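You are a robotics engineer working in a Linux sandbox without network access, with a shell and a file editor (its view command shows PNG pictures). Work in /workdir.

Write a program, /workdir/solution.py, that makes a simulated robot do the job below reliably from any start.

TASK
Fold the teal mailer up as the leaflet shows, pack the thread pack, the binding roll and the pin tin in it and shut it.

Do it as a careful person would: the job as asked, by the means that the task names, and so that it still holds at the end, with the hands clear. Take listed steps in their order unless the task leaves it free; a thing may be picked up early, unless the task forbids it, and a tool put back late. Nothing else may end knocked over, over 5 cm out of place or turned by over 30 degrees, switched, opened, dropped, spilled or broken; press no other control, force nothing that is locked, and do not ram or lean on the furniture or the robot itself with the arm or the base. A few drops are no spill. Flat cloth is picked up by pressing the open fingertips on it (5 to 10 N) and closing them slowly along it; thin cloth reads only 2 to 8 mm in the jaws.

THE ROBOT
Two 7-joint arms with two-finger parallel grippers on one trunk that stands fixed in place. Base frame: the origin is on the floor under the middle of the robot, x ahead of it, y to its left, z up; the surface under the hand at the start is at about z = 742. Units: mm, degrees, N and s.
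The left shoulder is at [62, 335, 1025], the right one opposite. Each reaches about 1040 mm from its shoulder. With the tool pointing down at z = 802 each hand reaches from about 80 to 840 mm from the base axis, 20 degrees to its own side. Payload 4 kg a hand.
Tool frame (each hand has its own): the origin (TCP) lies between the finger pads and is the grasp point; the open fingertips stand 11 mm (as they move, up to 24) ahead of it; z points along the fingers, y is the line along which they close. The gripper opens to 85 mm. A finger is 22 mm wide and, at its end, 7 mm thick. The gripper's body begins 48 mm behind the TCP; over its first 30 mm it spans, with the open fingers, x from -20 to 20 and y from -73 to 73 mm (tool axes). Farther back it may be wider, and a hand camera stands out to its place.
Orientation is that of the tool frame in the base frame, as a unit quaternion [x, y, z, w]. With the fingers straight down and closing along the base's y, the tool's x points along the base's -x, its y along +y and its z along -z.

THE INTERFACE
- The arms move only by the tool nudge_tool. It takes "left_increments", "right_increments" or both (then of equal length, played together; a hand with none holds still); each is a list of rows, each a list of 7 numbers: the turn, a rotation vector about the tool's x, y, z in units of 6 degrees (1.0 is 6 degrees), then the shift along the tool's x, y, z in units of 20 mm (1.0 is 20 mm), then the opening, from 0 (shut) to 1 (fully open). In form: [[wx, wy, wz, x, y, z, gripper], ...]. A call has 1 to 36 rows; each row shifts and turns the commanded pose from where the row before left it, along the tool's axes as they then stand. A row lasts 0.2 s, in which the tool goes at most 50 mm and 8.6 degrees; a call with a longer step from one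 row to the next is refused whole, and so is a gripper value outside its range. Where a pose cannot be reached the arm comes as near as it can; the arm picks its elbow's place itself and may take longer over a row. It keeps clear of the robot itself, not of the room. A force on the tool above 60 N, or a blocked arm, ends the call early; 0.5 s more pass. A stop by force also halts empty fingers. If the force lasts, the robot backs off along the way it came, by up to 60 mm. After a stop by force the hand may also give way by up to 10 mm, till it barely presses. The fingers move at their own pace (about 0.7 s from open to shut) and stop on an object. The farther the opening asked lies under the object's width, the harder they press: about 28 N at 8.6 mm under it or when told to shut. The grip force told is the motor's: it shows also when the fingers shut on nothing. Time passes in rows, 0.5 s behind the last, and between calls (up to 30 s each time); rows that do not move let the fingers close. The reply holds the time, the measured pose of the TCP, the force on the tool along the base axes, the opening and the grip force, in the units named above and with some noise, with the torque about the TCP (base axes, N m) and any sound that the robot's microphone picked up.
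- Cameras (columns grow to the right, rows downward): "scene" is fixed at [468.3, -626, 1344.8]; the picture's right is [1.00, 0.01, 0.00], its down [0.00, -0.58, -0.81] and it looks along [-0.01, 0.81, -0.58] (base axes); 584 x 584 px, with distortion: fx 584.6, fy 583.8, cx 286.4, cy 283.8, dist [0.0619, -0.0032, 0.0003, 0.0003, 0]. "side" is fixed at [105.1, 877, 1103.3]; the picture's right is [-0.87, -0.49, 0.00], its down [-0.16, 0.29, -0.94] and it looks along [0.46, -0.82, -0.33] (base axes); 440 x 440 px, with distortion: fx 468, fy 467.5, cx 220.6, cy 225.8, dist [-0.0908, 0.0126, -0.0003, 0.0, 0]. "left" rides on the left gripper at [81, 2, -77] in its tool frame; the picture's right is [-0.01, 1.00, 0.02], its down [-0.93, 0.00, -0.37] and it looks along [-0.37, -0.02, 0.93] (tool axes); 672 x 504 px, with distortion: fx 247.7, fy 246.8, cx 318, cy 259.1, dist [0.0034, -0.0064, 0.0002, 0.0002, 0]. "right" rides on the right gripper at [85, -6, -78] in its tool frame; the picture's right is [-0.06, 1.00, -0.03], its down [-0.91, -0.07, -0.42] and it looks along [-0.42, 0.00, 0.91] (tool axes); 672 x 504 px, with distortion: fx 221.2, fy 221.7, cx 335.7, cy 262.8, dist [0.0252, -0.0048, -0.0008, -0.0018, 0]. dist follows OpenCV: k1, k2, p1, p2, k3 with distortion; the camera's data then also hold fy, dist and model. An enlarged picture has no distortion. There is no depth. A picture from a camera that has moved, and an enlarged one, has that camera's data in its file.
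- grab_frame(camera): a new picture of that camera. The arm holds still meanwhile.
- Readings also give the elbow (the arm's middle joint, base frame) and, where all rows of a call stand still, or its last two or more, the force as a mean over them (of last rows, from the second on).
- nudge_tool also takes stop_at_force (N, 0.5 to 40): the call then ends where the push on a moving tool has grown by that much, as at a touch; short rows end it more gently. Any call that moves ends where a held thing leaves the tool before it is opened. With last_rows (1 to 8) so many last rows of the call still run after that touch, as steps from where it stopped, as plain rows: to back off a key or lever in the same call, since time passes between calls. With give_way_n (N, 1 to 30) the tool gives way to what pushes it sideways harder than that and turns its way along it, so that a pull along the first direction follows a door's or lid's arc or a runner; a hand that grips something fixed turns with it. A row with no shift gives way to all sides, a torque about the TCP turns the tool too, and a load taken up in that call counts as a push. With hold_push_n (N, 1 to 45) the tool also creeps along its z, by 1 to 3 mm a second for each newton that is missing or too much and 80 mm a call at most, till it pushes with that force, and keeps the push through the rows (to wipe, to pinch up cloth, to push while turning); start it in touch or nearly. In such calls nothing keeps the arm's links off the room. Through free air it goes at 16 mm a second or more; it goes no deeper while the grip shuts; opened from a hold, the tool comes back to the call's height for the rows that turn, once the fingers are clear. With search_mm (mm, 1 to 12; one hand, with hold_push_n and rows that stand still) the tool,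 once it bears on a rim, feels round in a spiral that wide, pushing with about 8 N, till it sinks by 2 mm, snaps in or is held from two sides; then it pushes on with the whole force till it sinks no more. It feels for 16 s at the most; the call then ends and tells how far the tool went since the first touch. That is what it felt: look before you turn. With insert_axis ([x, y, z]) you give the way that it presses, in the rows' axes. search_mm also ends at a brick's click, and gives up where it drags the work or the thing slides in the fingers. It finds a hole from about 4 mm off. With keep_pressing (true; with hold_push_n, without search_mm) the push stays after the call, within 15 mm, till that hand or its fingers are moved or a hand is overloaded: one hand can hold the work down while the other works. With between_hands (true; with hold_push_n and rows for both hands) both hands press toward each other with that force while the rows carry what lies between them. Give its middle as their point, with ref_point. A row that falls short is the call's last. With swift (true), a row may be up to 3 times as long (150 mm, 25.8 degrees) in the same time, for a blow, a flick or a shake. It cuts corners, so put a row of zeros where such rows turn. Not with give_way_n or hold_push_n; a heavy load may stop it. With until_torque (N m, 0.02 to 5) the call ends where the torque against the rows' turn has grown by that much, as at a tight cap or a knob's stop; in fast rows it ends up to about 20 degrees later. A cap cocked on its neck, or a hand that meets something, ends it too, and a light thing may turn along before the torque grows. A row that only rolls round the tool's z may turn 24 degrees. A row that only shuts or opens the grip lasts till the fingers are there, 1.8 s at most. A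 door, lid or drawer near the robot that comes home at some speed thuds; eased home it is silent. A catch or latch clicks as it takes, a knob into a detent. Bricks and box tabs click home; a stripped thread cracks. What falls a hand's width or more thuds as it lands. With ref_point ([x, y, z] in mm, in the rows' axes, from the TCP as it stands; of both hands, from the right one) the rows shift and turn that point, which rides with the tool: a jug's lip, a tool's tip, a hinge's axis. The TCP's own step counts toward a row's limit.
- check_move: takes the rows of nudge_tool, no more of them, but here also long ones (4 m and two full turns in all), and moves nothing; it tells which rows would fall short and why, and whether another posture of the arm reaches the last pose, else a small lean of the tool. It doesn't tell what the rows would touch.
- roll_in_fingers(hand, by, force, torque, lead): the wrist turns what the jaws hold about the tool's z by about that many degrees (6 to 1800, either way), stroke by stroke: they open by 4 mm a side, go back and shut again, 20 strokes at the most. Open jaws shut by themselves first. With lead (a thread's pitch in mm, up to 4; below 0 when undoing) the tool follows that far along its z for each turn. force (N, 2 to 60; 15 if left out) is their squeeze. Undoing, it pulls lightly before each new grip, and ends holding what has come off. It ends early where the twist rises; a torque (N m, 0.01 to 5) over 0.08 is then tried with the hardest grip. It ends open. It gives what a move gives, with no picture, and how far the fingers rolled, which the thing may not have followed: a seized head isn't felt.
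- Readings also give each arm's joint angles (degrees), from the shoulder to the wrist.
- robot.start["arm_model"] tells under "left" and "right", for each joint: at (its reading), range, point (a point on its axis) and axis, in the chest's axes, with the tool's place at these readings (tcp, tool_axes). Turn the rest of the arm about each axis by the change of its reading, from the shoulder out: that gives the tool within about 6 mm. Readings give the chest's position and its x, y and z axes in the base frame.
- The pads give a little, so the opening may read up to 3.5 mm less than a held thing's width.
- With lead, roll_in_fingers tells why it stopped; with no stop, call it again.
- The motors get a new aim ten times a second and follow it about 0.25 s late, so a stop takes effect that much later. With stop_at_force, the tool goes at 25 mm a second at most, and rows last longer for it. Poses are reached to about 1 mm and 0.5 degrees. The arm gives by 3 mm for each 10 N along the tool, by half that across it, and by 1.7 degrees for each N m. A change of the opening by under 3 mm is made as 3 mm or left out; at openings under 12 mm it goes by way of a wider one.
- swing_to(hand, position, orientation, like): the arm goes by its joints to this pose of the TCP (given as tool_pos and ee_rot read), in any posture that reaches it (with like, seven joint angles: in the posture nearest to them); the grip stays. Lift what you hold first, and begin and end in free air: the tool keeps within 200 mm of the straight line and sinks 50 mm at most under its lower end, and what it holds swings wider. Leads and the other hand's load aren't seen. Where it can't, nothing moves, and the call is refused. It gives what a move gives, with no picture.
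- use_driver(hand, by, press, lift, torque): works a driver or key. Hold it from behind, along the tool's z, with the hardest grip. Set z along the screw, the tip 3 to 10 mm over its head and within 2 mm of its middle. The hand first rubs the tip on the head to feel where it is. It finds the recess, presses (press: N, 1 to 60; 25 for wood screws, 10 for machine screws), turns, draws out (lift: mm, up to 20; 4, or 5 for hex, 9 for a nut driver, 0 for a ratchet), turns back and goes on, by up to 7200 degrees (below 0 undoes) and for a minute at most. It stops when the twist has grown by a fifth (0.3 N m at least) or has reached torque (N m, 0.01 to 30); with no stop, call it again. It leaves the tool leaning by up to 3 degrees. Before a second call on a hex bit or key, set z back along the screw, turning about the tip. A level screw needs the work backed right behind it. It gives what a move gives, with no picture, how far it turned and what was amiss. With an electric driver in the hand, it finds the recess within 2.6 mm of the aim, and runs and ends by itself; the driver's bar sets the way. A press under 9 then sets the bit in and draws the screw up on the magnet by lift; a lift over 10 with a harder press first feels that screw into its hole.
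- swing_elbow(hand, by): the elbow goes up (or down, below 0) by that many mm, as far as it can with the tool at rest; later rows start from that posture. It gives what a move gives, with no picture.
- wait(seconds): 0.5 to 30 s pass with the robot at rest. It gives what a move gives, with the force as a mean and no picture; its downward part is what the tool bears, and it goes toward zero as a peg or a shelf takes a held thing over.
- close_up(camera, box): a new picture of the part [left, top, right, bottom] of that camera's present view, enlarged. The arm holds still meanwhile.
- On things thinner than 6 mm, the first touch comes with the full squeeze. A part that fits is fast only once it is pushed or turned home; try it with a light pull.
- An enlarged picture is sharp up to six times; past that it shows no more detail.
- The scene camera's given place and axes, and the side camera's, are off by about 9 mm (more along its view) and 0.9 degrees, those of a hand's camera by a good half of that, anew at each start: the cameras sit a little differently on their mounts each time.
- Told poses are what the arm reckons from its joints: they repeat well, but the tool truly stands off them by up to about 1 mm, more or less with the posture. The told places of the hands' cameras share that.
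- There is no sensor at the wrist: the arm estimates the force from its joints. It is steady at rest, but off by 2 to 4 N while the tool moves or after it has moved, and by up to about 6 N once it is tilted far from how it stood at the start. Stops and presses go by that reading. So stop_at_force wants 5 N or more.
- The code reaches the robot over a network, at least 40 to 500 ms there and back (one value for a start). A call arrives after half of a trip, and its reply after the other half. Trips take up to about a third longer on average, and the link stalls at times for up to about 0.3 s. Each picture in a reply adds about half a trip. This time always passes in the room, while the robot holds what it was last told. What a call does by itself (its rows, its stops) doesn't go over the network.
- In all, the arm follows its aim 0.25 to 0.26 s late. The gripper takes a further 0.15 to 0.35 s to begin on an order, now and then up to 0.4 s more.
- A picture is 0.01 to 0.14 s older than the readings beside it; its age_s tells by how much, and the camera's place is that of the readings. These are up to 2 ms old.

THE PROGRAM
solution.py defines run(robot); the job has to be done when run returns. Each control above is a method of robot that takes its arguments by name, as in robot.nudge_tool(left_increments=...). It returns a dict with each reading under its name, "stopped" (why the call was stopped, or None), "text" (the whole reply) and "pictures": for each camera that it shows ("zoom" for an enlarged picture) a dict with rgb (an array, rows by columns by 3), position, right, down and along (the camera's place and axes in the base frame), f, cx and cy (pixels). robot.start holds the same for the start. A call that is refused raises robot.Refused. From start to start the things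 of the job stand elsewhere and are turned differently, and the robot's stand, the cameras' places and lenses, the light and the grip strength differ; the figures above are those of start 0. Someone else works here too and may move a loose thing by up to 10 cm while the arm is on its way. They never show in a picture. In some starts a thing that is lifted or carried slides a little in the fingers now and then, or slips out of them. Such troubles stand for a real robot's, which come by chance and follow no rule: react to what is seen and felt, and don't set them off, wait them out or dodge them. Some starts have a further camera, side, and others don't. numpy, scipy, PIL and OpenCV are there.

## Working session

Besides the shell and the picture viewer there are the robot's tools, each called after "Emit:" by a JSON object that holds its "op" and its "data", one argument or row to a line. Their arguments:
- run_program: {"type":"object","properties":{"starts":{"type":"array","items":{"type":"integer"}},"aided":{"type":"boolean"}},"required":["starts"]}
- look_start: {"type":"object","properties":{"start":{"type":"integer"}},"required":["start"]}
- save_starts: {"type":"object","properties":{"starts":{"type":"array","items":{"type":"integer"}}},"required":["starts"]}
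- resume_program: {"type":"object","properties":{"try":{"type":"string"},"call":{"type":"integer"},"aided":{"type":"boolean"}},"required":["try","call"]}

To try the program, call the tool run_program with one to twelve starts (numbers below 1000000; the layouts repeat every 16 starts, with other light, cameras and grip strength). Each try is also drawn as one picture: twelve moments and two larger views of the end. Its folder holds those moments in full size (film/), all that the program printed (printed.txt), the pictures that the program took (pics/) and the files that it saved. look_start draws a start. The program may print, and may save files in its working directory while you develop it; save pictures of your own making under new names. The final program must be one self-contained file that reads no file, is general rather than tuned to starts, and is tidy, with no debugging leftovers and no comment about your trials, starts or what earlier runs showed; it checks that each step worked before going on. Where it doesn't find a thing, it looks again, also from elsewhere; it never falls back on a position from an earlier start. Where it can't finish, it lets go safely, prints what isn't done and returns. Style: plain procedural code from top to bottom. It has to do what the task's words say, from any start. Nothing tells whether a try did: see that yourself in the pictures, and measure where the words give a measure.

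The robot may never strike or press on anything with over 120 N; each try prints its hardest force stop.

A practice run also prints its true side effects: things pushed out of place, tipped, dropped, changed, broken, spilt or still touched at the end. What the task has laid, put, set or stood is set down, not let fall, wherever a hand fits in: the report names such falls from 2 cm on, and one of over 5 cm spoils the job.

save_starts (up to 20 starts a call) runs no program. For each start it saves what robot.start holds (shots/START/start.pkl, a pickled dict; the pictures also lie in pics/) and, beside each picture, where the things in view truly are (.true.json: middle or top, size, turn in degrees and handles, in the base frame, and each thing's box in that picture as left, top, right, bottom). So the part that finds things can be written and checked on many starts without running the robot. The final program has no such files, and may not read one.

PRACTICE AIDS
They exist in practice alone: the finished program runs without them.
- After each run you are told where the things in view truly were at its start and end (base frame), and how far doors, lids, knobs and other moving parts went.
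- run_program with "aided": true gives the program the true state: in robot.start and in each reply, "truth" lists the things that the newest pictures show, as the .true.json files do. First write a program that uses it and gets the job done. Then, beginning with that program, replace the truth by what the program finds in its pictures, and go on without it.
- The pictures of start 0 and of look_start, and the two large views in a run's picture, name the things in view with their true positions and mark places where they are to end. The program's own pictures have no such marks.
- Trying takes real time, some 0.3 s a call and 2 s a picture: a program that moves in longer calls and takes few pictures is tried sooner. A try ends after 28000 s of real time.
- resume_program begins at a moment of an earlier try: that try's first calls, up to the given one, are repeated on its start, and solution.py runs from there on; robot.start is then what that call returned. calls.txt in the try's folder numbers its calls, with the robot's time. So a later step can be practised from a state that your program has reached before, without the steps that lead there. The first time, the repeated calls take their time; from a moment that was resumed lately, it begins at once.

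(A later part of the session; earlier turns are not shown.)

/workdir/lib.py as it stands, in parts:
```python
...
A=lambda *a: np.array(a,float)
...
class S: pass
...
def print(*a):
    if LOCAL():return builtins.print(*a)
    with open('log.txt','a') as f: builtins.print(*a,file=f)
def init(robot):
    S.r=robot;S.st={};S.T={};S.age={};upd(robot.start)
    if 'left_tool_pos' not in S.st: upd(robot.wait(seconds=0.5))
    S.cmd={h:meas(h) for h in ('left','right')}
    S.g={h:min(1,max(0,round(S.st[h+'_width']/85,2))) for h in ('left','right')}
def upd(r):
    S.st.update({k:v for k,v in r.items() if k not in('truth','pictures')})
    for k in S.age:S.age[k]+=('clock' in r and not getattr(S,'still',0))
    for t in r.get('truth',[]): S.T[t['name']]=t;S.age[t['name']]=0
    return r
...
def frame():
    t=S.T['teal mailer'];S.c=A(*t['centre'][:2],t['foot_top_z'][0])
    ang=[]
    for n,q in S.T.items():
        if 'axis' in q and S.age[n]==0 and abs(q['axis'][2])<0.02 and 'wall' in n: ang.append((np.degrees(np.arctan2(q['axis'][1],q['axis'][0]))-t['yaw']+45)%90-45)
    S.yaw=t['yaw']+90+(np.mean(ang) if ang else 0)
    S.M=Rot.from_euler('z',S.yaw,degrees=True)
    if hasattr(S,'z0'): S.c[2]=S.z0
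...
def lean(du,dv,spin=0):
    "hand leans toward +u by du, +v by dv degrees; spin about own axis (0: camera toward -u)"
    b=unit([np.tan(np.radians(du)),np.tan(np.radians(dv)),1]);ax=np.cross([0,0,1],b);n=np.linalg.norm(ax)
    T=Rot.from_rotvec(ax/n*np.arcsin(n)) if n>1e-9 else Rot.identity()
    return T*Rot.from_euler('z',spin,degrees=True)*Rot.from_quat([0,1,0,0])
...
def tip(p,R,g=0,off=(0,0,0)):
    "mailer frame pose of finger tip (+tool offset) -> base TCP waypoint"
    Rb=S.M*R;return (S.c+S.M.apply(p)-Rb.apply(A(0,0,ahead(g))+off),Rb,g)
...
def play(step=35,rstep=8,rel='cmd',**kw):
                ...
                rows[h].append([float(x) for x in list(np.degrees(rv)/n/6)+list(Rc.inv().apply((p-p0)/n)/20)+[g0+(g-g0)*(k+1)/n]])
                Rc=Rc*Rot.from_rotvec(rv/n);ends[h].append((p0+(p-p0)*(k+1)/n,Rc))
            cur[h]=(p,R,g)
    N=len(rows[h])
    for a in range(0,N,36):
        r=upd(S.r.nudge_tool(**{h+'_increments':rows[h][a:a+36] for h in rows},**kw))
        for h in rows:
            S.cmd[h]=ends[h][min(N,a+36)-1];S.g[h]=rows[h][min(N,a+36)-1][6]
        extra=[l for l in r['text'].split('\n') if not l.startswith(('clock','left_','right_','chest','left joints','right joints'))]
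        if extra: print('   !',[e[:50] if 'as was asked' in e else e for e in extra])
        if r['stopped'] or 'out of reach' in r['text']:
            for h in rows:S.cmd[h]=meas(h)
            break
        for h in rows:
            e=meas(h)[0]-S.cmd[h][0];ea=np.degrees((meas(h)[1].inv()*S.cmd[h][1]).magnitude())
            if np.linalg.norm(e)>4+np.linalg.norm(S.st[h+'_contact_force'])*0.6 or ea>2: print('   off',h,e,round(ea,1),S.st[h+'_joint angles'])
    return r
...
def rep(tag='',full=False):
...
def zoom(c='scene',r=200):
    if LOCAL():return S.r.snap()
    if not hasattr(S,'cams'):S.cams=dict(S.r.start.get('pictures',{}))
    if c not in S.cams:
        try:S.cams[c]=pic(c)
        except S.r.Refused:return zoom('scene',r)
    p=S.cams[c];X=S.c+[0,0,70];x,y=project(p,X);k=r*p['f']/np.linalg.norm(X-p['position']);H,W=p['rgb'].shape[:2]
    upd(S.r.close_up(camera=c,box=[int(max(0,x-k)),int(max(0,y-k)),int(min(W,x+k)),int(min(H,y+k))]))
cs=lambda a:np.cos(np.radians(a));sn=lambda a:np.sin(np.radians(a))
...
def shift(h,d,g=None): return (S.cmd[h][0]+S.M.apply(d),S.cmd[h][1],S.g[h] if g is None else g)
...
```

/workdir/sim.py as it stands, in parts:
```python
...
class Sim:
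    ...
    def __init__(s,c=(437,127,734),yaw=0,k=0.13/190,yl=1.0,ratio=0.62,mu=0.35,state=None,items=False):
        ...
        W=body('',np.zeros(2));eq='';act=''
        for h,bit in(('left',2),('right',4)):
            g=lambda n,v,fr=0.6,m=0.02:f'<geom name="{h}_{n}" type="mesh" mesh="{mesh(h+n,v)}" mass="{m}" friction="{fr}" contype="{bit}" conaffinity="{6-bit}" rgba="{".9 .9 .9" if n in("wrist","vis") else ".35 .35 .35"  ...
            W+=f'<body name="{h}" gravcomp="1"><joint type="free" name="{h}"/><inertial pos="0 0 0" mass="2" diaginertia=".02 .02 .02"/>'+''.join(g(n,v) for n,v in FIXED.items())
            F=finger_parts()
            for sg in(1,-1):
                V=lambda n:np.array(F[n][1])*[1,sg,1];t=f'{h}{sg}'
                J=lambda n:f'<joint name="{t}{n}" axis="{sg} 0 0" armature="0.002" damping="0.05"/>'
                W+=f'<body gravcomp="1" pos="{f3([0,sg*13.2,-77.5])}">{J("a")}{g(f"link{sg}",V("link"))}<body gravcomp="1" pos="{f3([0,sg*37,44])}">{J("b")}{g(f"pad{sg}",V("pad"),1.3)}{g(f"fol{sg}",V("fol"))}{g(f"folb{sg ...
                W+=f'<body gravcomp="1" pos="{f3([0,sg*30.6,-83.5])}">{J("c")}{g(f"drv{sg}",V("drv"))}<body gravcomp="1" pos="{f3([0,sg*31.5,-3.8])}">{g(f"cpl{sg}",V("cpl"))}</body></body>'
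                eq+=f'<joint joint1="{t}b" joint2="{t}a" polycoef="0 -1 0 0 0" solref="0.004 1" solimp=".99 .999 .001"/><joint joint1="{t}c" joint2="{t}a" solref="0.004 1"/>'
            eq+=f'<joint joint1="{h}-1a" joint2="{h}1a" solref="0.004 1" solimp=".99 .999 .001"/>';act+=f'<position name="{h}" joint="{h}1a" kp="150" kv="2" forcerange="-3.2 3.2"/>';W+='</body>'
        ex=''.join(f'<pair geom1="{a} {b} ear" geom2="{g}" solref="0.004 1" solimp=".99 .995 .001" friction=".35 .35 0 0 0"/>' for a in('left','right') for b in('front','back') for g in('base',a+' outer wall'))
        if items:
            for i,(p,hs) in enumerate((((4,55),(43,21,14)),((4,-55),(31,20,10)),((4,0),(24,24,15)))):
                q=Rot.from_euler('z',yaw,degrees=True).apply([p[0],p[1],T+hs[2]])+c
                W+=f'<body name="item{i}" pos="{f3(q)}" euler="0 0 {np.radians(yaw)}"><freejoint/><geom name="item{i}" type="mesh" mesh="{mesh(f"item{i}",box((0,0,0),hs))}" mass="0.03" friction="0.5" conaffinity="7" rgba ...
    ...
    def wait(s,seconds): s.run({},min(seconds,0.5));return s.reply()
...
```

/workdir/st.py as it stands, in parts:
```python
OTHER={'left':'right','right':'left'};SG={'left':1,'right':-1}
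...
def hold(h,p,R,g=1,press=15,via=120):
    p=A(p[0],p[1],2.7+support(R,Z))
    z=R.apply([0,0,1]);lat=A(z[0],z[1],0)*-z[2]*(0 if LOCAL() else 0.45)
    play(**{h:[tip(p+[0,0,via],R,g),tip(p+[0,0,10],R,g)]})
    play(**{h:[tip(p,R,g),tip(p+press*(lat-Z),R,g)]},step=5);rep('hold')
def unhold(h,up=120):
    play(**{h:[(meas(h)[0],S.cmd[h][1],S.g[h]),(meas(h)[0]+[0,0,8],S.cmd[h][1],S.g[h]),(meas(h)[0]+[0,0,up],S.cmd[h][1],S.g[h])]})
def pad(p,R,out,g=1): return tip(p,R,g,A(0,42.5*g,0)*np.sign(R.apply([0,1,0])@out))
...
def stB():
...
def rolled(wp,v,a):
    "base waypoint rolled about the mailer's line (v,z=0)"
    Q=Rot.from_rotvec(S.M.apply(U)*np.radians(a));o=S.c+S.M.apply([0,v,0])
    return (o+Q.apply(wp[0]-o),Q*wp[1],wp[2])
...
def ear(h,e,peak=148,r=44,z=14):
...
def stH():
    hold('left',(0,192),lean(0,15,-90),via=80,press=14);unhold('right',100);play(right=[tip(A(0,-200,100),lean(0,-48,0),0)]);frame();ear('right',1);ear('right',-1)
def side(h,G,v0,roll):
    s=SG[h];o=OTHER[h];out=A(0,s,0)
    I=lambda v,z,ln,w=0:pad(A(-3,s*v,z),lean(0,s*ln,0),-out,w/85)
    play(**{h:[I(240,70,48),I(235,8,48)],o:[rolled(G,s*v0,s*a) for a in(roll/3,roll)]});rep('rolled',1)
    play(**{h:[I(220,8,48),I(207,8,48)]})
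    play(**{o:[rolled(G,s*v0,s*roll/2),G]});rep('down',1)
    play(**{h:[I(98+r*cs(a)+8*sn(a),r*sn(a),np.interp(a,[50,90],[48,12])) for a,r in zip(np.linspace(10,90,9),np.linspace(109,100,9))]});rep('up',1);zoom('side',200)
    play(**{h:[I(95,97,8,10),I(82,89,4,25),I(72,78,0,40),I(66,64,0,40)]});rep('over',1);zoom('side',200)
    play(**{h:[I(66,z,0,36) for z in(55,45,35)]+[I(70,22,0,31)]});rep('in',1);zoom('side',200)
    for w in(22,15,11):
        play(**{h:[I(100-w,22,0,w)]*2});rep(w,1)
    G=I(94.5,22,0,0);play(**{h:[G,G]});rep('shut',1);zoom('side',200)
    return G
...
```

```bash
cd /workdir && cat > lg <<'E'
#!/bin/bash
for d in /workdir/runs/$1; do echo "# $(basename $d)"; find $d -name log.txt | xargs cat | cut -c1-${W:-200} | grep -E "${2:-.}"; done
E
chmod +x lg; ./lg 018_start9
```

```text
# 018_start9
== stA
swing right [ 0.2  0.1 -0.6] [27.4, 29.6, -29.3, 91.0, 15.6, 63.8, 29.4] None
swing left [ 0.2 -0.3  0.1] [6.3, 40.8, -7.9, 72.0, -0.4, 91.9, -13.4] None
== stB
hold t20 l[15,-25,8] f[-1,4,31] w86 | x=437 y=127 yaw=-90
lifted t27 r[-56,-25,52] f[-0,1,1] w51 | F=22 x=439
 t30 r[-98,-25,16] f[2,2,3] w51 |
up t32 r[-47,-24,51] f[-6,2,5] w26 | F=90
 t36 r[-93,-25,27] f[1,1,2] w25 | F=44
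hold t41 l[116,-25,5] f[-4,1,18] w86 |
peak t44 r[-3,-24,31] f[-14,-7,32] w36 | F=142 rfe=-7
rest t48 r[-67,-25,92] f[0,3,1] w34 | F=74 lfe=-2 rfe=-2
== stC
grip t56 l[177,139,31] f[-3,-4,3] w51 r[-63,-40,35] f[-1,4,3] w3 | F=82
rolled t58 r[-63,-46,51] f[-1,2,-1] w3 | ro=2 rt=3 ri=3 y=125 tilt=8
under t62 l[177,99,31] f[-2,-3,4] w51 |
down t66 r[-74,-40,110] f[1,3,0] w43 | F=74 lw=3 tilt=4
== stD
hold t73 r[-11,-19,5] f[-5,-2,21] w86 | B=6 rt=1 lid=2 lw=9 tilt=0
 t74 r[-11,-19,5] f[-5,-2,21] w86 |
up t80 l[13,116,114] f[2,-4,1] w51 | B=92 lid=8 lw=23 x=441
rest t86 l[153,101,70] f[-3,-6,3] w51 | B=44 lid=1 lw=13
hold t96 r[-0,-195,8] f[-7,-8,39] w86 | ro=-0 rt=-0 ri=0
over t103 l[-43,123,69] f[-0,-1,3] w51 | lw=18
rest t110 l[105,174,107] f[0,-4,2] w51 | lw=13
== stE
 t116 l[210,42,47] f[-2,-2,2] w0 | B=68
peak t121 l[31,42,26] f[4,-1,22] w0 | B=145 lbe=-18 rbe=-18
rest t128 l[151,220,100] f[-1,-2,1] w0 | B=81 lbe=-8 rbe=-8
== stG
ear0 t137 l[98,119,14] f[-1,-2,2] w0 |
peak t142 l[25,65,14] f[-4,-3,1] w0 | B=76 lbe=143
rest t146 l[10,186,100] f[-2,-3,1] w0 | lbe=78
ear0 t149 l[-98,119,13] f[-3,-2,2] w0 |
peak t154 l[-25,65,14] f[0,-1,2] w0 | F=70 lfe=142
rest t159 l[-10,186,99] f[-5,-3,1] w0 | lfe=78
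== stH
hold t165 l[1,193,5] f[-8,0,36] w86 |
ear0 t173 r[98,-119,14] f[-1,2,1] w0 |
peak t178 r[25,-65,14] f[-2,-2,2] w0 | rbe=142
rest t183 r[10,-185,99] f[-1,2,1] w0 | rbe=78
ear0 t186 r[-98,-119,13] f[-0,-1,1] w0 |
peak t191 r[-25,-65,14] f[1,0,2] w0 | rfe=142
rest t196 r[-10,-186,100] f[0,1,-0] w0 | rfe=77
== stI
grip t206 l[1,241,99] f[-1,-3,2] w0 r[-59,-50,36] f[0,1,7] w3 | F=90 B=75
rolled t210 l[-2,236,9] f[-3,-4,-0] w0 r[-59,-55,45] f[0,2,0] w3 | F=88 ro=6 y=121 tilt=6
down t214 r[-59,-50,36] f[0,-1,6] w3 | F=90 lo=10 lt=5 li=4 ro=1 tilt=0
up t219 l[-3,107,99] f[-1,0,2] w0 | lfe=89 lbe=88 lo=84 lt=7 li=6
over t223 l[-2,87,66] f[-2,-1,8] w40 | lbe=100 lo=90 lt=63 li=23
in t227 l[-2,80,37] f[-5,-9,32] w42 | lbe=89 lo=89 lt=35 li=107
22 t230 l[-1,82,35] f[-4,-13,26] w40 | B=77 lt=37 li=109
15 t233 l[-1,85,34] f[-4,-16,26] w36 | lt=44 li=111 y=124
11 t236 l[-1,93,28] f[-2,-5,18] w15 | B=80 lt=53 li=116
shut t240 l[-1,95,27] f[0,-3,14] w9 | B=82 lo=90 lt=59 li=121
== stJ
 t246 r[-0,-220,110] f[-2,1,2] w0 |
rolled t250 l[-3,98,27] f[1,-2,16] w9 r[-4,-236,8] f[-1,1,0] w0 | lt=60 tilt=7
down t254 l[-3,95,27] f[-2,-0,13] w9 | li=119 ro=10 rt=5 ri=4 tilt=1
up t259 r[-3,-106,101] f[1,1,3] w0 | rfe=89 ro=85 rt=10 ri=6
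over t262 r[-3,-86,65] f[1,-2,5] w40 | rbe=90 ro=90 rt=67 ri=20
in t266 r[-3,-86,23] f[2,0,7] w30 | rt=71 ri=81
22 t270 r[-3,-89,22] f[1,-1,1] w22 | rt=67 ri=95
15 t274 r[-3,-94,22] f[1,-0,1] w13 | ri=106
11 t277 r[-3,-95,21] f[1,1,1] w11 | ri=110
shut t280 r[-4,-95,21] f[2,0,2] w9 | ri=112
end t286 l[-5,95,121] f[-1,-1,2] w26 r[-3,-94,122] f[1,1,0] w26 | F=81 lfe=80 lo=52 lt=32 li=70 ro=86 rt=47 ri=88 x=364 y=98 yaw=-74 tilt=78
```

```bash
cd /workdir && ./lg 018_start4 | sed -n '/stB/,/stC/p;/stI/,$p'; ls runs/018_start9/pics | grep png | tr '\n' ' '; D=runs/018_start9 Q=1 SL=-9:-1 ./last zoom 4 420
```

```text
== stB
hold t19 l[15,-25,7] f[-5,2,33] w86 | x=395 y=230 yaw=-90
lifted t25 r[-61,-25,52] f[-6,-1,3] w52 | F=63
 t27 r[-98,-25,16] f[0,-0,1] w51 | F=29
up t30 r[-46,-25,51] f[-4,1,2] w25 | F=92
 t32 r[-93,-26,28] f[1,1,1] w24 | F=44
hold t36 l[115,-25,5] f[-4,1,23] w86 |
peak t40 r[-2,-24,30] f[-11,-8,23] w38 | F=144 rfe=-12
rest t43 r[-67,-25,93] f[1,0,1] w35 | F=75 lfe=-3 rfe=-3
== stC
== stI
grip t178 l[1,241,100] f[-5,-3,1] w0 r[-58,-48,35] f[-0,1,3] w3 | F=90 B=70 x=400
rolled t181 l[-2,236,8] f[-4,-3,-0] w0 r[-59,-55,45] f[2,1,2] w3 | F=87 ro=5 y=227 tilt=6
down t184 r[-59,-50,35] f[1,1,6] w3 | F=90 lo=10 lt=5 li=5 ro=1 tilt=0
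up t188 l[-2,107,101] f[-0,0,3] w0 | lfe=89 lbe=87 lo=85 lt=7 li=6
over t190 l[-2,87,66] f[-1,1,6] w41 | lbe=99 lo=90 lt=51 li=36
in t193 l[-3,81,29] f[-2,-8,10] w58 | lbe=89 lo=89 lt=27 li=95 y=233
   ! ['stopped in row 2 (left hand): the held thing left the tool; the commanded pose is now the measured one']
22 t196 l[-3,83,30] f[-2,-1,6] w57 | y=235
15 t198 l[-4,88,28] f[-2,-10,8] w57 | li=97 y=239
   ! ['stopped in row 2 (left hand): the held thing left the tool; the commanded pose is now the measured one']
11 t200 l[-4,89,29] f[-3,-3,6] w57 |
shut t202 l[-4,92,28] f[-4,-10,8] w57 | y=242
== stJ
   off right [1.  9.6 0.2] 1.8 [-8.6, 39.9, -53.5, 115.2, 15.5, 20.1, 89.5]
 t208 r[2,-210,110] f[0,4,1] w0 | F=78 B=71 li=99 y=247
   off right [ 2.7 11.3 -0.3] 1.7 [-15.8, 65.3, -46.9, 123.4, 49.7, -9.6, 125.1]
rolled t211 l[-3,82,29] f[-3,-0,7] w56 r[-1,-223,8] f[-0,2,3] w0 | y=249 tilt=6
   off right [ 2.1 10.6  0.3] 1.4 [-10.2, 64.0, -45.0, 121.9, 46.8, -11.7, 123.7]
down t214 l[-4,79,27] f[-1,1,9] w56 | lt=28 ro=13 rt=7 ri=6 y=247 tilt=0
   off right [-0.9  9.3  1.4] 1.3 [26.8, 46.9, -43.3, 84.2, 31.5, 50.0, 104.7]
up t218 r[-3,-97,102] f[-1,1,-0] w0 | rfe=91 rbe=91 lt=30 ro=90
   off right [ 0.4 10.6  3.7] 1.4 [38.8, 55.4, -37.6, 67.7, 33.5, 65.8, 103.1]
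over t221 r[-3,-75,67] f[1,1,2] w40 | rfe=101 rbe=104 ro=92 rt=57 ri=25
   ! ['stops so far: 1, the hardest at 61 N', 'stopped in row 4 (right hand): the force on the tool passed its limit at 61 N (the readings are from after the stop); the commanded pose is now the measu
in t225 r[-2,-73,58] f[1,1,3] w41 | F=74 lbe=90 rbe=101 lt=32 rt=45 ri=55 x=402 y=250
   ! ['stops so far: 1, the hardest at 61 N']
22 t228 r[-1,-81,48] f[-3,-2,42] w29 | lfe=91 rfe=95 rbe=95 rt=29 ri=102
   ! ['stops so far: 1, the hardest at 61 N']
   off right [ 1.5 10.  25.1] 2.0 [37.6, 55.9, -37.2, 71.0, 34.0, 61.7, 102.5]
15 t230 r[-1,-82,48] f[-3,1,39] w26 | ri=104
   ! ['stops so far: 1, the hardest at 61 N']
   off right [ 1.7  9.2 25.8] 2.8 [36.8, 55.3, -37.4, 72.4, 34.1, 60.5, 102.4]
11 t232 r[-1,-84,48] f[-2,0,39] w22 | lt=34 rt=30
   ! ['stops so far: 1, the hardest at 61 N']
   off right [ 1.7  9.2 25.9] 2.2 [37.3, 55.6, -37.2, 71.7, 34.1, 61.4, 102.5]
shut t234 r[-1,-85,48] f[-2,0,39] w21 | F=75 lbe=92 lo=90 ri=107
   ! ['stops so far: 1, the hardest at 61 N', 'stopped in row 5 (left hand): the held thing left the tool; the commanded pose is now the measured one']
end t243 l[-3,79,122] f[-2,-1,0] w26 r[-4,-93,121] f[1,2,1] w24 | rfe=78 lbe=77 rbe=76 lt=25 li=59 ro=53 rt=28 ri=63 y=254 yaw=-86
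000_left.png 000_right.png 000_scene.png 000_side.png 031_zoom.png 046_zoom.png 058_zoom.png 068_zoom.png 116_zoom.png 119_zoom.png 122_zoom.png 132_zoom.png 144_zoom.png 147_zoom.png 150_zoom.png 160_zoom.png 163_zoom.png runs/018_start9
```

View /workdir/pics/a.jpg

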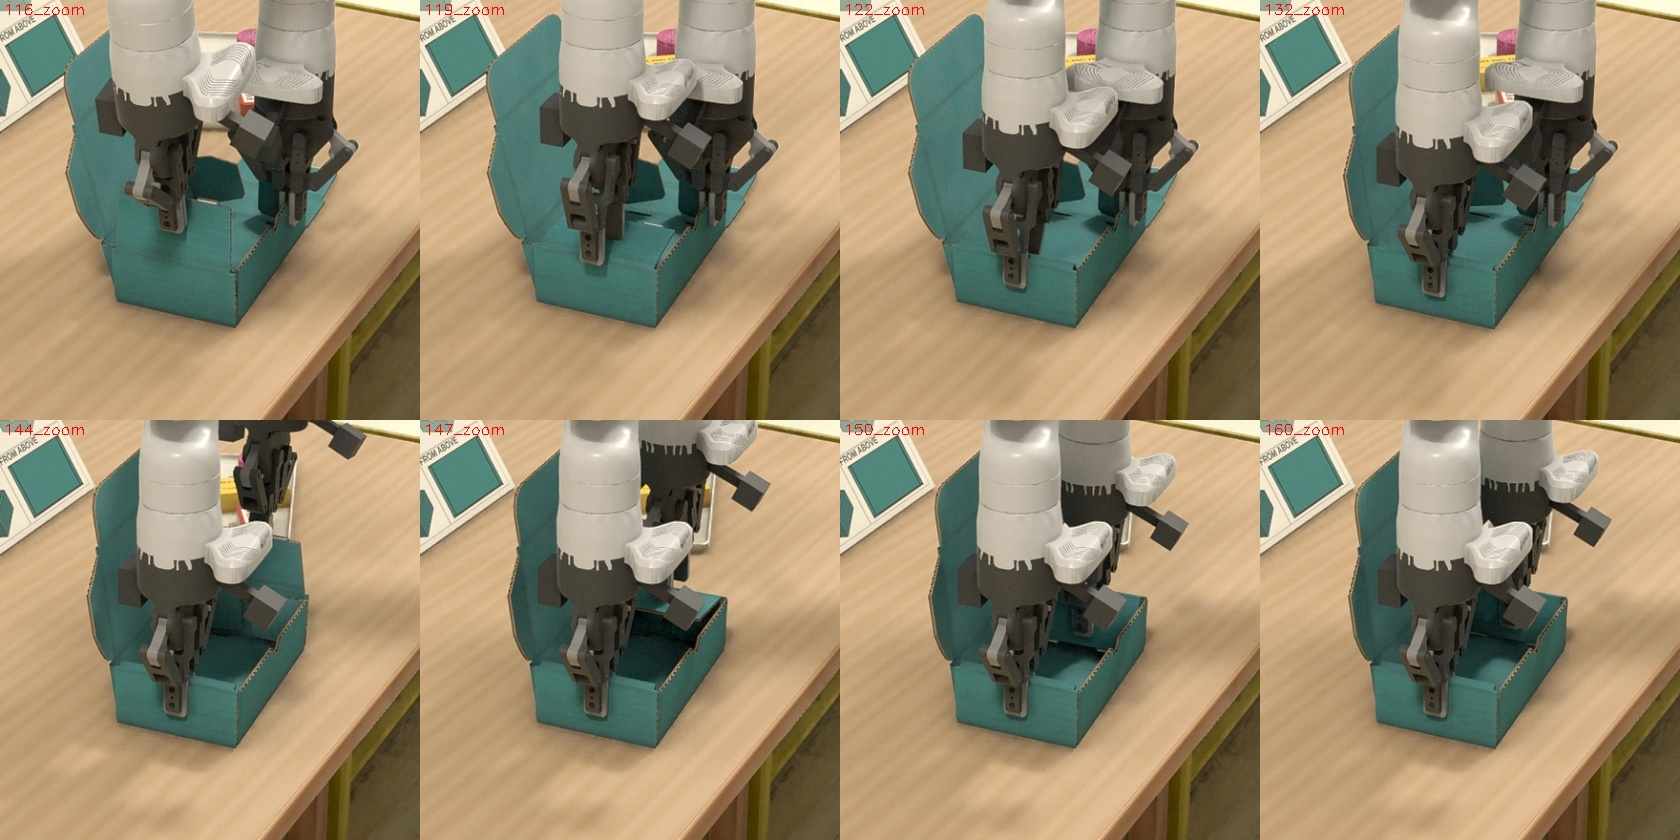

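```bash
cd /workdir
grep -nE " (19[4-9])\.[0-9]" runs/018_start9/calls.txt | cut -c1-100; grep -n "rest" runs/018_start4/log.txt runs/018_start4/*/log.txt 2>/dev/null| tail -1; sed -n '84,90p' runs/018_start4/calls.txt | cut -c1-100
python3 - <<'E'
s=open('st.py').read()
a=s.index("def side(")
s=s[:a]+'''def inner(h):
    s=SG[h];return lambda v,z,ln,w=0:pad(A(-3,s*v,z),lean(0,s*ln,0),A(0,-s,0),w/85)
def flap_arc(h,aa): return [inner(h)(98+(110-a/9)*cs(a)+8*sn(a),(110-a/9)*sn(a),np.interp(a,[50,90],[48,12])) for a in aa]
def side_up(h,G,v0,roll):
    s=SG[h];o=OTHER[h];I=inner(h)
    play(**{h:[I(240,70,48),I(235,8,48)],o:[rolled(G,s*v0,s*a) for a in(roll/3,roll)]});rep('rolled',1)
    play(**{h:[I(220,8,48),I(207,8,48)]})
    play(**{o:[rolled(G,s*v0,s*roll/2),G]});rep('down',1)
    play(**{h:flap_arc(h,range(10,91,10))});rep('up',1)
def side_in(h):
    I=inner(h)
    play(**{h:[I(95,97,8,10),I(82,89,4,25),I(72,78,0,40),I(66,64,0,40)]});rep('over',1);zoom('side',200)
    play(**{h:[I(66,z,0,36) for z in(55,45)]});rep('in',1)
    play(**{h:[I(66,35,0,36),I(70,30,0,31)]});rep('in',1)
    for w,z in((22,26),(15,22),(11,18)):
        play(**{h:[I(100-w,z,0,w)]*2});rep(w,1)
    G=I(94.5,18,0,0);play(**{h:[G,G]});rep('shut',1);zoom('side',200)
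def stI():
    unhold('left',100);frame()
    R=lean(0,0,-90);G=lambda s,g:tip(A(-59,-50,1.35+s),R,g)
    play(left=[tip(A(0,220,100),lean(0,30,-60),0)]*2+[tip(A(0,240,100),lean(0,48,0),0)]*3,right=[tip(A(-59,-150,130),R,0.7),G(100,0.7),G(35,0.7),G(35,0),G(35,0)]);rep('grip',1);frame()
    side_up('left',G(35,0),-160,6)
    play(left=flap_arc('left',range(80,19,-10)));rep('rest',1)
    E=lambda z,w,v=-101:tip(A(1.5,v,z),lean(-4,-8,-90),w/85)
    play(right=[G(35,0.6)]*3+[G(85,0.6),E(85,60)]);rep('',1);frame()
    play(right=[E(66,60),E(58,60)]);rep('on',1)
    play(right=[E(55,46),E(51,32),E(47,20),E(44,14),E(44,14)]);rep('ears',1);zoom('side',200)
    play(left=flap_arc('left',range(30,91,10)));rep('up',1)
    side_in('left')
def stJ():
    play(right=[shift('right',[0,0,10]),shift('right',[0,0,60],0),tip(A(0,-220,110),lean(0,-30,-45),0)]);rep('',1);frame()
    side_up('right',S.cmd['left']+(0,),-99,7.2);side_in('right')
    play(**{h:[shift(h,[0,0,0],0.4)]*3 for h in SG});rep('open',1)
    play(**{h:[shift(h,[0,0,100],0.4)] for h in SG});rep('end',1)
'''
open('st.py','w').write(s)
E
./loc H 'r.view=(180,25);stI();stJ();r.snap();save("J")' | cut -c1-200 | head -24
cat > e1.py <<'E'
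def run(robot):
    init(robot);upd(robot.wait(seconds=0.5));frame()
    for f in (stI,stJ):
        print('==',f.__name__);f()
    zoom('side',300)
E
./mk st.py e1.py
```

```text
76:76 194.6 s nudge_tool
77:77 196.0 s wait
78:78 197.9 s nudge_tool
runs/018_start4/log.txt:44:rest t168 r[-10,-184,100] f[-1,3,-0] w0 | rfe=78
84 182.5 s nudge_tool
85 183.6 s wait
86 186.8 s nudge_tool
87 187.8 s wait
88 187.9 s close_up
89 189.3 s nudge_tool
90 190.4 s wait
grip t138 l[0,240,100] f[0,0,0] w-0 r[-59,-50,36] f[0,0,-0] w2 | F=89 B=81 lfe=86 rfe=86 lbe=87 rbe=87 lw=10 x=434 y=125 yaw=-89
rolled t140 l[-3,235,8] f[0,0,0] w0 r[-59,-54,47] f[-0,0,-0] w2 | F=86 ro=4 y=124 tilt=6
   ! ['left inner wall/left_fol-1 0']
   ! ['left inner wall/left_fol-1 1']
down t142 r[-59,-50,36] f[-0,-0,-0] w2 | F=89 lo=11 lt=6 li=5 ro=1 tilt=1
   ! ['left inner wall/left_fol-1 1', 'left front ear/left outer wall 0']
up t146 l[-3,106,101] f[0,1,1] w-0 | lfe=89 lo=82 lt=10 li=8
rest t149 l[-3,202,37] f[0,0,0] w-0 | B=79 lfe=87 lo=40 lt=2 li=2
 t151 r[2,-101,85] f[0,0,0] w60 |
on t153 r[2,-101,59] f[0,-0,2] w60 |
   ! ['base/left front ear 4', 'base/right front ear 4', 'left front ear/left outer wall 2', 'right front ear/right outer wall 3']
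ears t155 r[-1,-102,55] f[-4,-1,24] w14 | F=91 x=447 y=127 yaw=-87
   ! ['base/left front ear 4', 'base/right front ear 4', 'left front ear/left outer wall 3', 'right front ear/right outer wall 3', 'left inner wall/left_fol-1 1']
up t158 l[-3,106,100] f[-1,1,0] w-0 | lfe=89 lo=86 lt=8 li=7 x=443
   ! ['base/left front ear 4', 'base/right front ear 3', 'left front ear/left outer wall 3', 'right front ear/right outer wall 2', 'left back ear/left wall top 4']
over t160 l[-3,86,65] f[0,0,2] w40 | B=81 lbe=95 lo=91 lt=72 li=15
   ! ['base/left front ear 2', 'base/right front ear 3', 'right front ear/right outer wall 3', 'left back ear/left wall top 7', 'left back ear/left inner wall 3', 'left front ear/left outer wall 2']
in t161 l[-3,84,46] f[-0,0,3] w36 | lt=80 li=41
   ! ['base/left front ear 1', 'base/right front ear 1', 'right front ear/right outer wall 1', 'left back ear/left wall top 4', 'left back ear/left inner wall 3', 'left front ear/left outer wall 1']
in t163 l[-3,86,32] f[0,1,3] w31 | B=85 lbe=93 lt=92 li=52 x=441
   ! ['base/left front ear 1', 'base/right front ear 1', 'right front ear/right outer wall 1', 'left back ear/left wall top 2']
22 t164 l[-3,90,28] f[0,2,4] w22 | lbe=90 li=67
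   ! ['base/left front ear 1', 'base/right front ear 1', 'right front ear/right outer wall 1', 'left back ear/left wall top 3', 'left back ear/left outer wall 1']
15 t166 l[-3,93,24] f[-0,2,5] w15 | lt=94 li=77
```

```bash
cd /workdir && python3 - <<'E'
s=open('st.py').read()
a=s.index("    play(left=flap_arc('left',range(80,19,-10)))");b=s.index("def stJ(")
s=s[:a]+'''    I=inner('left')
    play(left=flap_arc('left',range(80,29,-10))+[I(215,70,40),I(200,110,20)]);rep('rest',1)
    play(right=[G(35,0.6)]*3+[G(85,0.6),brace(-85,90,85)]);rep('',1);frame()
    hold('left',(-8,35),lean(0,0,0),0.6,press=9,via=110);frame()
    play(right=[brace(-85,66,85),brace(-60,65,85)]);rep('front',1)
    play(right=[brace(-60,55,85)]);rep('on',1)
    play(right=[brace(-60,z,w) for z,w in zip(np.linspace(55,42.5,5),np.linspace(85,65,5))]);rep('ears',1);zoom('side',200)
    unhold('left',110);rep('',1);frame()
    play(left=[I(200,110,20),I(220,70,48)]+flap_arc('left',range(20,91,10)));rep('up',1)
    side_in('left')
def brace(u,z,w):
    "front pad's lower edge at u, rear finger's outer edge at height z"
    return pad(A(u,-93,z-(w+7)*sn(10)),lean(-10,-8,-95),-U,w/85)
'''+s[b:]
s=s.replace("play(right=[shift('right',[0,0,10]),shift('right',[0,0,60],0),","play(right=[shift('right',[-2,0,8]),shift('right',[-8,0,25]),shift('right',[-10,0,60]),")
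open('st.py','w').write(s)
E
./loc H 'r.view=(250,15);stI();stJ();r.snap();save("J")' | cut -c1-200 | grep -v '   !' | head -20; ./mk st.py e1.py
```

```text
grip t138 l[0,240,100] f[0,0,0] w-0 r[-59,-50,36] f[0,0,-0] w2 | F=89 B=81 lfe=86 rfe=86 lbe=87 rbe=87 lw=10 x=434 y=125 yaw=-89
rolled t140 l[-3,235,8] f[0,0,0] w0 r[-59,-54,47] f[-0,0,-0] w2 | F=86 ro=4 y=124 tilt=6
down t142 r[-59,-50,36] f[-0,-0,-0] w2 | F=89 lo=11 lt=6 li=5 ro=1 tilt=1
up t146 l[-3,106,101] f[0,1,1] w-0 | lfe=89 lo=82 lt=10 li=8
rest t150 l[-3,200,110] f[0,0,0] w-0 | B=79 lfe=87 lo=40 lt=2 li=2
 t152 r[-43,-97,81] f[0,0,0] w85 |
   off left [-1.2  1.  12.1] 2.9 [0, 0, 0, 0, 0, 0, 0]
   off left [-1.8  1.9 18.7] 4.3 [0, 0, 0, 0, 0, 0, 0]
hold t156 l[-10,36,12] f[-4,4,39] w51 |
   off right [-2.9 -1.2 -8.1] 3.5 [0, 0, 0, 0, 0, 0, 0]
front t157 r[-21,-99,48] f[-6,-2,-17] w85 | x=436 y=126
   off right [-3.4 -1.3 -2. ] 2.4 [0, 0, 0, 0, 0, 0, 0]
on t158 r[-21,-99,44] f[-6,-2,-5] w85 | B=85 rbe=85 x=438
ears t160 r[-27,-98,36] f[2,-3,1] w65 | B=91
 t162 l[-8,36,113] f[0,0,0] w51 |
up t168 l[-3,106,100] f[0,0,0] w0 | B=84 lo=37 x=445 y=56 yaw=-86
over t169 l[-3,86,64] f[0,0,0] w40 | lo=35
in t171 l[-3,84,45] f[0,0,0] w36 | lo=27 lt=-0 li=0
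in t172 l[-3,86,30] f[0,0,0] w31 | lo=19
22 t174 l[-3,89,26] f[0,-0,0] w22 | lo=16
```

Emit:
{"op": "resume_program", "data": {
  "try": "018_start9",
  "call": 77,
  "aided": true
}}

```text
start 9: the program ran to its end; ended at 328 s after 75 calls; force stops 1, the hardest at 60 N; side effects: none; picture: runs/019_start9/film.png
truly, at the start (base frame, mm): teal mailer middle [437.0, 127.0, 735.0], turned -90.0 degrees; thread pack middle [554.0, -288.0, 750.0], turned -147.0 degrees; teal mailer inside top [441.0, 127.0, 737.0], turned -90.0 degrees; binding roll middle [571.0, -364.0, 752.0], turned -133.0 degrees; pin tin middle [522.0, -218.0, 748.0], turned -62.0 degrees; teal mailer back wall middle [526.0, 128.0, 735.0], turned to -0.0 degrees (shut 90.0, open 0.0); teal mailer right back ear middle [524.0, 7.0, 735.0], turned to 0.0 degrees (shut 90.0, open 0.0); order tray middle [567.0, -289.0, 740.0], turned -164.0 degrees; teal mailer lid middle [612.0, 128.0, 735.0], turned to -0.0 degrees (shut 90.0, open 0.0); teal mailer right lid wing middle [614.0, 19.0, 735.0], turned to 0.0 degrees (shut 90.0, open 0.0); teal mailer right outer wall middle [437.0, -1.0, 735.0], turned to -0.0 degrees (shut 90.0, open 0.0); teal mailer right wall top middle [437.0, -34.0, 735.0], turned to 0.0 degrees (shut 90.0, open 0.0); teal mailer tuck flap middle [696.0, 128.0, 735.0], turned to -0.0 degrees (shut 90.0, open 0.0); teal mailer left back ear middle [524.0, 249.0, 735.0], turned to 0.0 degrees (shut 90.0, open 0.0); teal mailer right inner wall middle [437.0, -66.0, 735.0], turned to 0.0 degrees (shut 90.0, open 0.0); teal mailer left lid wing middle [613.0, 237.0, 735.0], turned to 0.0 degrees (shut 90.0, open 0.0)
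truly, at the end (base frame, mm): teal mailer middle [449.0, 96.0, 735.0], turned -88.0 degrees; thread pack middle [554.0, -288.0, 750.0], turned -147.0 degrees; teal mailer inside top [453.0, 96.0, 737.0], turned -88.0 degrees; binding roll middle [571.0, -364.0, 752.0], turned -133.0 degrees; pin tin middle [522.0, -218.0, 748.0], turned -62.0 degrees; teal mailer left lid wing middle [519.0, 207.0, 852.0], turned to 12.5 degrees (shut 90.0, open 0.0); teal mailer right lid wing middle [531.0, -10.0, 851.0], turned to 1.1 degrees (shut 90.0, open 0.0); teal mailer left front ear middle [403.0, 195.0, 770.0], turned to 78.0 degrees (shut 90.0, open 0.0); teal mailer right front ear middle [408.0, -11.0, 769.0], turned to 66.9 degrees (shut 90.0, open 0.0); teal mailer right back ear middle [492.0, -7.0, 767.0], turned to 67.3 degrees (shut 90.0, open 0.0); teal mailer left back ear middle [484.0, 198.0, 767.0], turned to 77.9 degrees (shut 90.0, open 0.0); teal mailer left inner wall middle [443.0, 280.0, 775.0], turned to 1.1 degrees (shut 90.0, open 0.0); teal mailer left wall top middle [444.0, 251.0, 761.0], turned to 0.8 degrees (shut 90.0, open 0.0); teal mailer left outer wall middle [445.0, 221.0, 747.0], turned to 24.4 degrees (shut 90.0, open 0.0); teal mailer right outer wall middle [453.0, -32.0, 735.0], turned to 0.4 degrees (shut 90.0, open 0.0); teal mailer lid middle [527.0, 99.0, 850.0], turned to 0.0 degrees (shut 90.0, open 0.0)
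truly, parts that move: teal mailer back wall turns from 90 (shut) to 0 (open) degrees: -0 at the start, -0.1 to 146.2 on the way, 78.3 at the end; teal mailer right back ear turns from 90 (shut) to 0 (open) degrees: 0 at the start, -20.4 to 142.7 on the way, 67.3 at the end; teal mailer lid turns from 90 (shut) to 0 (open) degrees: -0 at the start, -0 to 7.8 on the way, 0 at the end; teal mailer right lid wing turns from 90 (shut) to 0 (open) degrees: 0 at the start, 0 to 1.1 on the way, 1.1 at the end; teal mailer right outer wall turns from 90 (shut) to 0 (open) degrees: -0 at the start, -0 to 5.2 on the way, 0.4 at the end; teal mailer right wall top turns from 90 (shut) to 0 (open) degrees: 0 at the start, -0.2 to 3.2 on the way, 0.1 at the end; teal mailer tuck flap turns from 90 (shut) to 0 (open) degrees: -0 at the start, -0 to -0 on the way, 0 at the end; teal mailer left back ear turns from 90 (shut) to 0 (open) degrees: 0 at the start, -20.4 to 143.1 on the way, 77.9 at the end
```

```bash
cd /workdir && ./lg '019*'
```

```text
# 019_start9
== stI
   off left [ -1.1  -1.3 -13. ] 0.5 [-9.1, 29.4, 2.1, 115.3, -24.6, 41.0, -59.1]
   off left [ -0.4  -1.6 -14.3] 0.3 [-26.9, 48.1, 14.7, 100.7, -46.4, 77.4, -109.3]
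grip t207 l[-0,238,86] f[0,-4,0] w0 r[-59,-50,37] f[-1,0,2] w3 | F=90 B=75 lfe=78 rfe=77 lbe=78 rbe=78 lw=13 x=441 y=123 yaw=-90
   ! ['stops so far: 1, the hardest at 60 N', 'stopped in row 3 (left hand): the force on the tool passed its limit at 60 N (the readings are from after the stop); the commanded pose is now the measur
rolled t210 l[-4,234,4] f[-4,-4,3] w0 r[-58,-54,47] f[-0,0,-1] w3 | F=87 ro=5 y=120 tilt=6
   ! ['stops so far: 1, the hardest at 60 N']
   ! ['stops so far: 1, the hardest at 60 N']
down t215 r[-59,-50,37] f[-0,-1,6] w3 | F=90 lo=10 lt=5 li=5 ro=1 tilt=0
   ! ['stops so far: 1, the hardest at 60 N']
up t220 l[-2,106,100] f[-0,2,1] w0 | lfe=89 lbe=88 lo=85 lt=7 li=6
   ! ['stops so far: 1, the hardest at 60 N']
rest t225 l[-2,200,110] f[-1,-1,2] w0 | lfe=86 lo=42 lt=1 li=1
   ! ['stops so far: 1, the hardest at 60 N']
 t229 r[-43,-97,80] f[-2,1,2] w85 | F=75
   ! ['stops so far: 1, the hardest at 60 N']
   ! ['stops so far: 1, the hardest at 60 N']
hold t234 l[-9,35,2] f[-6,1,21] w52 | lfe=78 lbe=78
   ! ['stops so far: 1, the hardest at 60 N']
front t237 r[-19,-97,56] f[-2,1,2] w85 | F=89 lfe=84 lo=40
   ! ['stops so far: 1, the hardest at 60 N']
on t239 r[-19,-97,47] f[-5,1,7] w86 | B=79
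   ! ['stops so far: 1, the hardest at 60 N']
ears t242 r[-28,-95,36] f[-1,2,6] w64 | F=91 B=92 lfe=86 lbe=88 rbe=80 lo=38
   ! ['stops so far: 1, the hardest at 60 N', 'stopped in row 4 (left hand): the held thing left the tool; the commanded pose is now the measured one']
 t247 l[-9,35,46] f[-1,1,0] w51 | F=76 B=81 lfe=78 lbe=78 rbe=78 x=447 yaw=-88
   ! ['stops so far: 1, the hardest at 60 N']
up t255 l[-4,107,99] f[-2,-2,1] w0 | F=75 B=79 lo=43 x=452 y=73
   ! ['stops so far: 1, the hardest at 60 N']
over t259 l[-3,86,63] f[-0,-2,2] w40 |
   ! ['stops so far: 1, the hardest at 60 N']
in t262 l[-3,84,45] f[-1,-1,1] w36 | lo=36
   ! ['stops so far: 1, the hardest at 60 N']
in t265 l[-3,86,30] f[-1,-1,2] w31 | lo=26 yaw=-86
   ! ['stops so far: 1, the hardest at 60 N']
22 t269 l[-3,89,26] f[-1,-2,3] w22 | lo=23 y=75
   ! ['stops so far: 1, the hardest at 60 N']
15 t271 l[-3,92,22] f[-0,-2,3] w15 | lo=20 x=450
   ! ['stops so far: 1, the hardest at 60 N']
11 t275 l[-4,95,18] f[0,-2,2] w11 | lo=16
   ! ['stops so far: 1, the hardest at 60 N']
shut t278 l[-3,95,17] f[0,-1,3] w0 | lo=18
== stJ
   ! ['stops so far: 1, the hardest at 60 N']
 t284 r[-0,-220,111] f[-1,1,2] w0 |
   ! ['stops so far: 1, the hardest at 60 N']
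rolled t288 l[-2,141,12] f[-1,-2,2] w0 r[-3,-235,9] f[-1,2,2] w0 | lo=13 x=448 y=80 yaw=-88
   ! ['stops so far: 1, the hardest at 60 N']
   ! ['stops so far: 1, the hardest at 60 N']
down t292 l[-2,140,18] f[-1,-1,1] w0 | lo=21
   ! ['stops so far: 1, the hardest at 60 N']
up t297 r[-3,-106,102] f[-1,0,-0] w0 |
   ! ['stops so far: 1, the hardest at 60 N']
over t301 r[-3,-86,66] f[2,-0,5] w40 |
   ! ['stops so far: 1, the hardest at 60 N']
in t304 r[-3,-84,46] f[0,1,2] w36 |
   ! ['stops so far: 1, the hardest at 60 N']
in t308 r[-3,-85,32] f[2,2,3] w31 | y=82
   ! ['stops so far: 1, the hardest at 60 N']
22 t310 r[-3,-89,29] f[2,2,5] w22 |
   ! ['stops so far: 1, the hardest at 60 N']
15 t314 r[-3,-92,23] f[1,2,3] w16 | rfe=70 rbe=70 lo=24 y=90
   ! ['stops so far: 1, the hardest at 60 N']
11 t317 r[-2,-94,19] f[1,1,4] w10 | rfe=68 rbe=69 y=92
   ! ['stops so far: 1, the hardest at 60 N']
shut t320 r[-3,-94,19] f[0,1,3] w0 | rbe=67 x=450 y=96
   ! ['stops so far: 1, the hardest at 60 N']
open t324 l[-2,140,19] f[-1,-1,1] w34 r[-3,-94,20] f[0,1,3] w34 | lfe=99 lo=21
   ! ['stops so far: 1, the hardest at 60 N']
end t328 l[-2,140,118] f[-2,-1,2] w34 r[-3,-95,119] f[-1,1,2] w34 | lfe=78 lo=24
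```

```bash
cd /workdir
python3 - <<'E'
s=open('st.py').read()
a=s.index("    I=inner('left')\n    play(left=flap_arc('left',range(80,29");b=s.index("def stJ(")
s=s[:a]+'''    play(left=flap_arc('left',range(80,19,-10)));rep('rest',1)
    E=lambda z,w,v=-101:tip(A(1.5,v,z),lean(-4,-6,-90),w/85)
    play(right=[G(35,0.6)]*3+[G(85,0.6),E(85,52)]);rep('',1);frame()
    play(right=[E(66,52),E(57,52)]);rep('on',1)
    play(right=[E(54,42),E(51,32),E(48,22),E(45,14)]);rep('ears',1)
    play(right=[E(42,14)]);rep('ears',1);zoom('side',200);frame()
    play(left=flap_arc('left',range(30,91,10)));rep('up',1)
    side_in('left')
'''+s[b:]
s=s.replace("play(right=[shift('right',[-2,0,8]),shift('right',[-8,0,25]),shift('right',[-10,0,60]),","play(right=[shift('right',[0,0,10]),shift('right',[0,0,60]),")
s=s.replace("def stI():\n    unhold('left',100);frame()","def stI():\n    frame()").replace("ear('right',1);ear('right',-1)","ear('right',1);ear('right',-1);unhold('left',100)")
open('st.py','w').write(s)
s=open('lib.py').read()
s=s.replace("'left joints',","'stops so far','left joints',").replace("e[:50] if 'as was asked' in e else e for","e[:50] if 'as was asked' in e else e[:130] for")
open('lib.py','w').write(s)
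E
sed -i 's/V("pad"),1.3)/V("pad"),0.7)/' sim.py
./loc H 'r.view=(250,15);unhold("left",100);save("H2");stI();stJ();r.snap();save("J")' | cut -c1-200 | grep -v '   !' | sed -n 6,16p; ./mk st.py e1.py
```

```text
 t151 r[2,-101,85] f[0,0,0] w52 |
on t153 r[2,-101,58] f[1,-0,2] w52 |
ears t155 r[1,-101,53] f[0,-1,17] w14 | F=91 x=444 y=126
ears t156 r[2,-101,51] f[1,-0,19] w14 | x=441
up t159 l[-3,106,100] f[-1,1,0] w-0 | lfe=89 lo=85 lt=7 li=6 x=436 y=128
over t161 l[-3,86,65] f[0,0,2] w40 | lbe=98 lo=91 lt=67 li=21
in t162 l[-3,84,46] f[-0,0,3] w36 | lbe=92 lo=89 lt=64 li=61
in t164 l[-3,86,31] f[0,0,2] w31 | lt=61 li=85
22 t165 l[-3,89,27] f[0,1,2] w22 | rbe=86 lt=59 li=101
15 t167 l[-3,93,23] f[0,1,2] w15 | li=112
11 t168 l[-3,95,19] f[0,1,2] w11 | lbe=91 li=117
```

Emit:
{"op": "resume_program", "data": {
  "try": "018_start9",
  "call": 78,
  "aided": true
}}

```text
start 9: the program ran to its end; ended at 316 s after 70 calls; force stops 0; side effects: none; picture: runs/020_start9/film.png
truly, at the start (base frame, mm): teal mailer middle [437.0, 127.0, 735.0], turned -90.0 degrees; thread pack middle [554.0, -288.0, 750.0], turned -147.0 degrees; teal mailer inside top [441.0, 127.0, 737.0], turned -90.0 degrees; binding roll middle [571.0, -364.0, 752.0], turned -133.0 degrees; pin tin middle [522.0, -218.0, 748.0], turned -62.0 degrees; teal mailer back wall middle [526.0, 128.0, 735.0], turned to -0.0 degrees (shut 90.0, open 0.0); teal mailer right back ear middle [524.0, 7.0, 735.0], turned to 0.0 degrees (shut 90.0, open 0.0); order tray middle [567.0, -289.0, 740.0], turned -164.0 degrees; teal mailer lid middle [612.0, 128.0, 735.0], turned to -0.0 degrees (shut 90.0, open 0.0); teal mailer right lid wing middle [614.0, 19.0, 735.0], turned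 to 0.0 degrees (shut 90.0, open 0.0); teal mailer right outer wall middle [437.0, -1.0, 735.0], turned to -0.0 degrees (shut 90.0, open 0.0); teal mailer right wall top middle [437.0, -34.0, 735.0], turned to 0.0 degrees (shut 90.0, open 0.0); teal mailer tuck flap middle [696.0, 128.0, 735.0], turned to -0.0 degrees (shut 90.0, open 0.0); teal mailer left back ear middle [524.0, 249.0, 735.0], turned to 0.0 degrees (shut 90.0, open 0.0); teal mailer right inner wall middle [437.0, -66.0, 735.0], turned to 0.0 degrees (shut 90.0, open 0.0); teal mailer left lid wing middle [613.0, 237.0, 735.0], turned to 0.0 degrees (shut 90.0, open 0.0)
truly, at the end (base frame, mm): teal mailer middle [442.0, 121.0, 735.0], turned -90.0 degrees; thread pack middle [554.0, -288.0, 750.0], turned -147.0 degrees; teal mailer inside top [446.0, 121.0, 737.0], turned -90.0 degrees; binding roll middle [571.0, -364.0, 752.0], turned -133.0 degrees; pin tin middle [522.0, -218.0, 748.0], turned -62.0 degrees; teal mailer left lid wing middle [509.0, 229.0, 853.0], turned to 12.5 degrees (shut 90.0, open 0.0); teal mailer right lid wing middle [511.0, 12.0, 852.0], turned to 1.1 degrees (shut 90.0, open 0.0); teal mailer left wall top middle [443.0, 216.0, 795.0], turned to 74.7 degrees (shut 90.0, open 0.0); teal mailer left inner wall middle [443.0, 212.0, 767.0], turned to 104.3 degrees (shut 90.0, open 0.0); teal mailer left outer wall middle [443.0, 219.0, 765.0], turned to 89.7 degrees (shut 90.0, open 0.0); teal mailer left front ear middle [406.0, 216.0, 766.0], turned to 89.5 degrees (shut 90.0, open 0.0); teal mailer left back ear middle [478.0, 216.0, 766.0], turned to 89.5 degrees (shut 90.0, open 0.0); teal mailer right front ear middle [403.0, 15.0, 766.0], turned to 64.2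 degrees (shut 90.0, open 0.0); teal mailer right back ear middle [479.0, 16.0, 766.0], turned to 68.7 degrees (shut 90.0, open 0.0); teal mailer lid middle [512.0, 120.0, 851.0], turned to 0.2 degrees (shut 90.0, open 0.0); teal mailer tuck flap middle [520.0, 120.0, 934.0], turned to -0.0 degrees (shut 90.0, open 0.0)
truly, parts that move: teal mailer back wall turns from 90 (shut) to 0 (open) degrees: -0 at the start, -0 to 86.5 on the way, 84.6 at the end; teal mailer right back ear turns from 90 (shut) to 0 (open) degrees: 0 at the start, 0 to 78.3 on the way, 68.7 at the end; teal mailer lid turns from 90 (shut) to 0 (open) degrees: -0 at the start, -0 to 0.7 on the way, 0.2 at the end; teal mailer right lid wing turns from 90 (shut) to 0 (open) degrees: 0 at the start, 0 to 1.1 on the way, 1.1 at the end; teal mailer right outer wall turns from 90 (shut) to 0 (open) degrees: -0 at the start, -0 to 5.6 on the way, 0.4 at the end; teal mailer right wall top turns from 90 (shut) to 0 (open) degrees: 0 at the start, -0.2 to 0 on the way, 0 at the end; teal mailer tuck flap turns from 90 (shut) to 0 (open) degrees: -0 at the start, -0 to -0 on the way, -0 at the end; teal mailer left back ear turns from 90 (shut) to 0 (open) degrees: 0 at the start, 0 to 90 on the way, 89.5 at the end
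```

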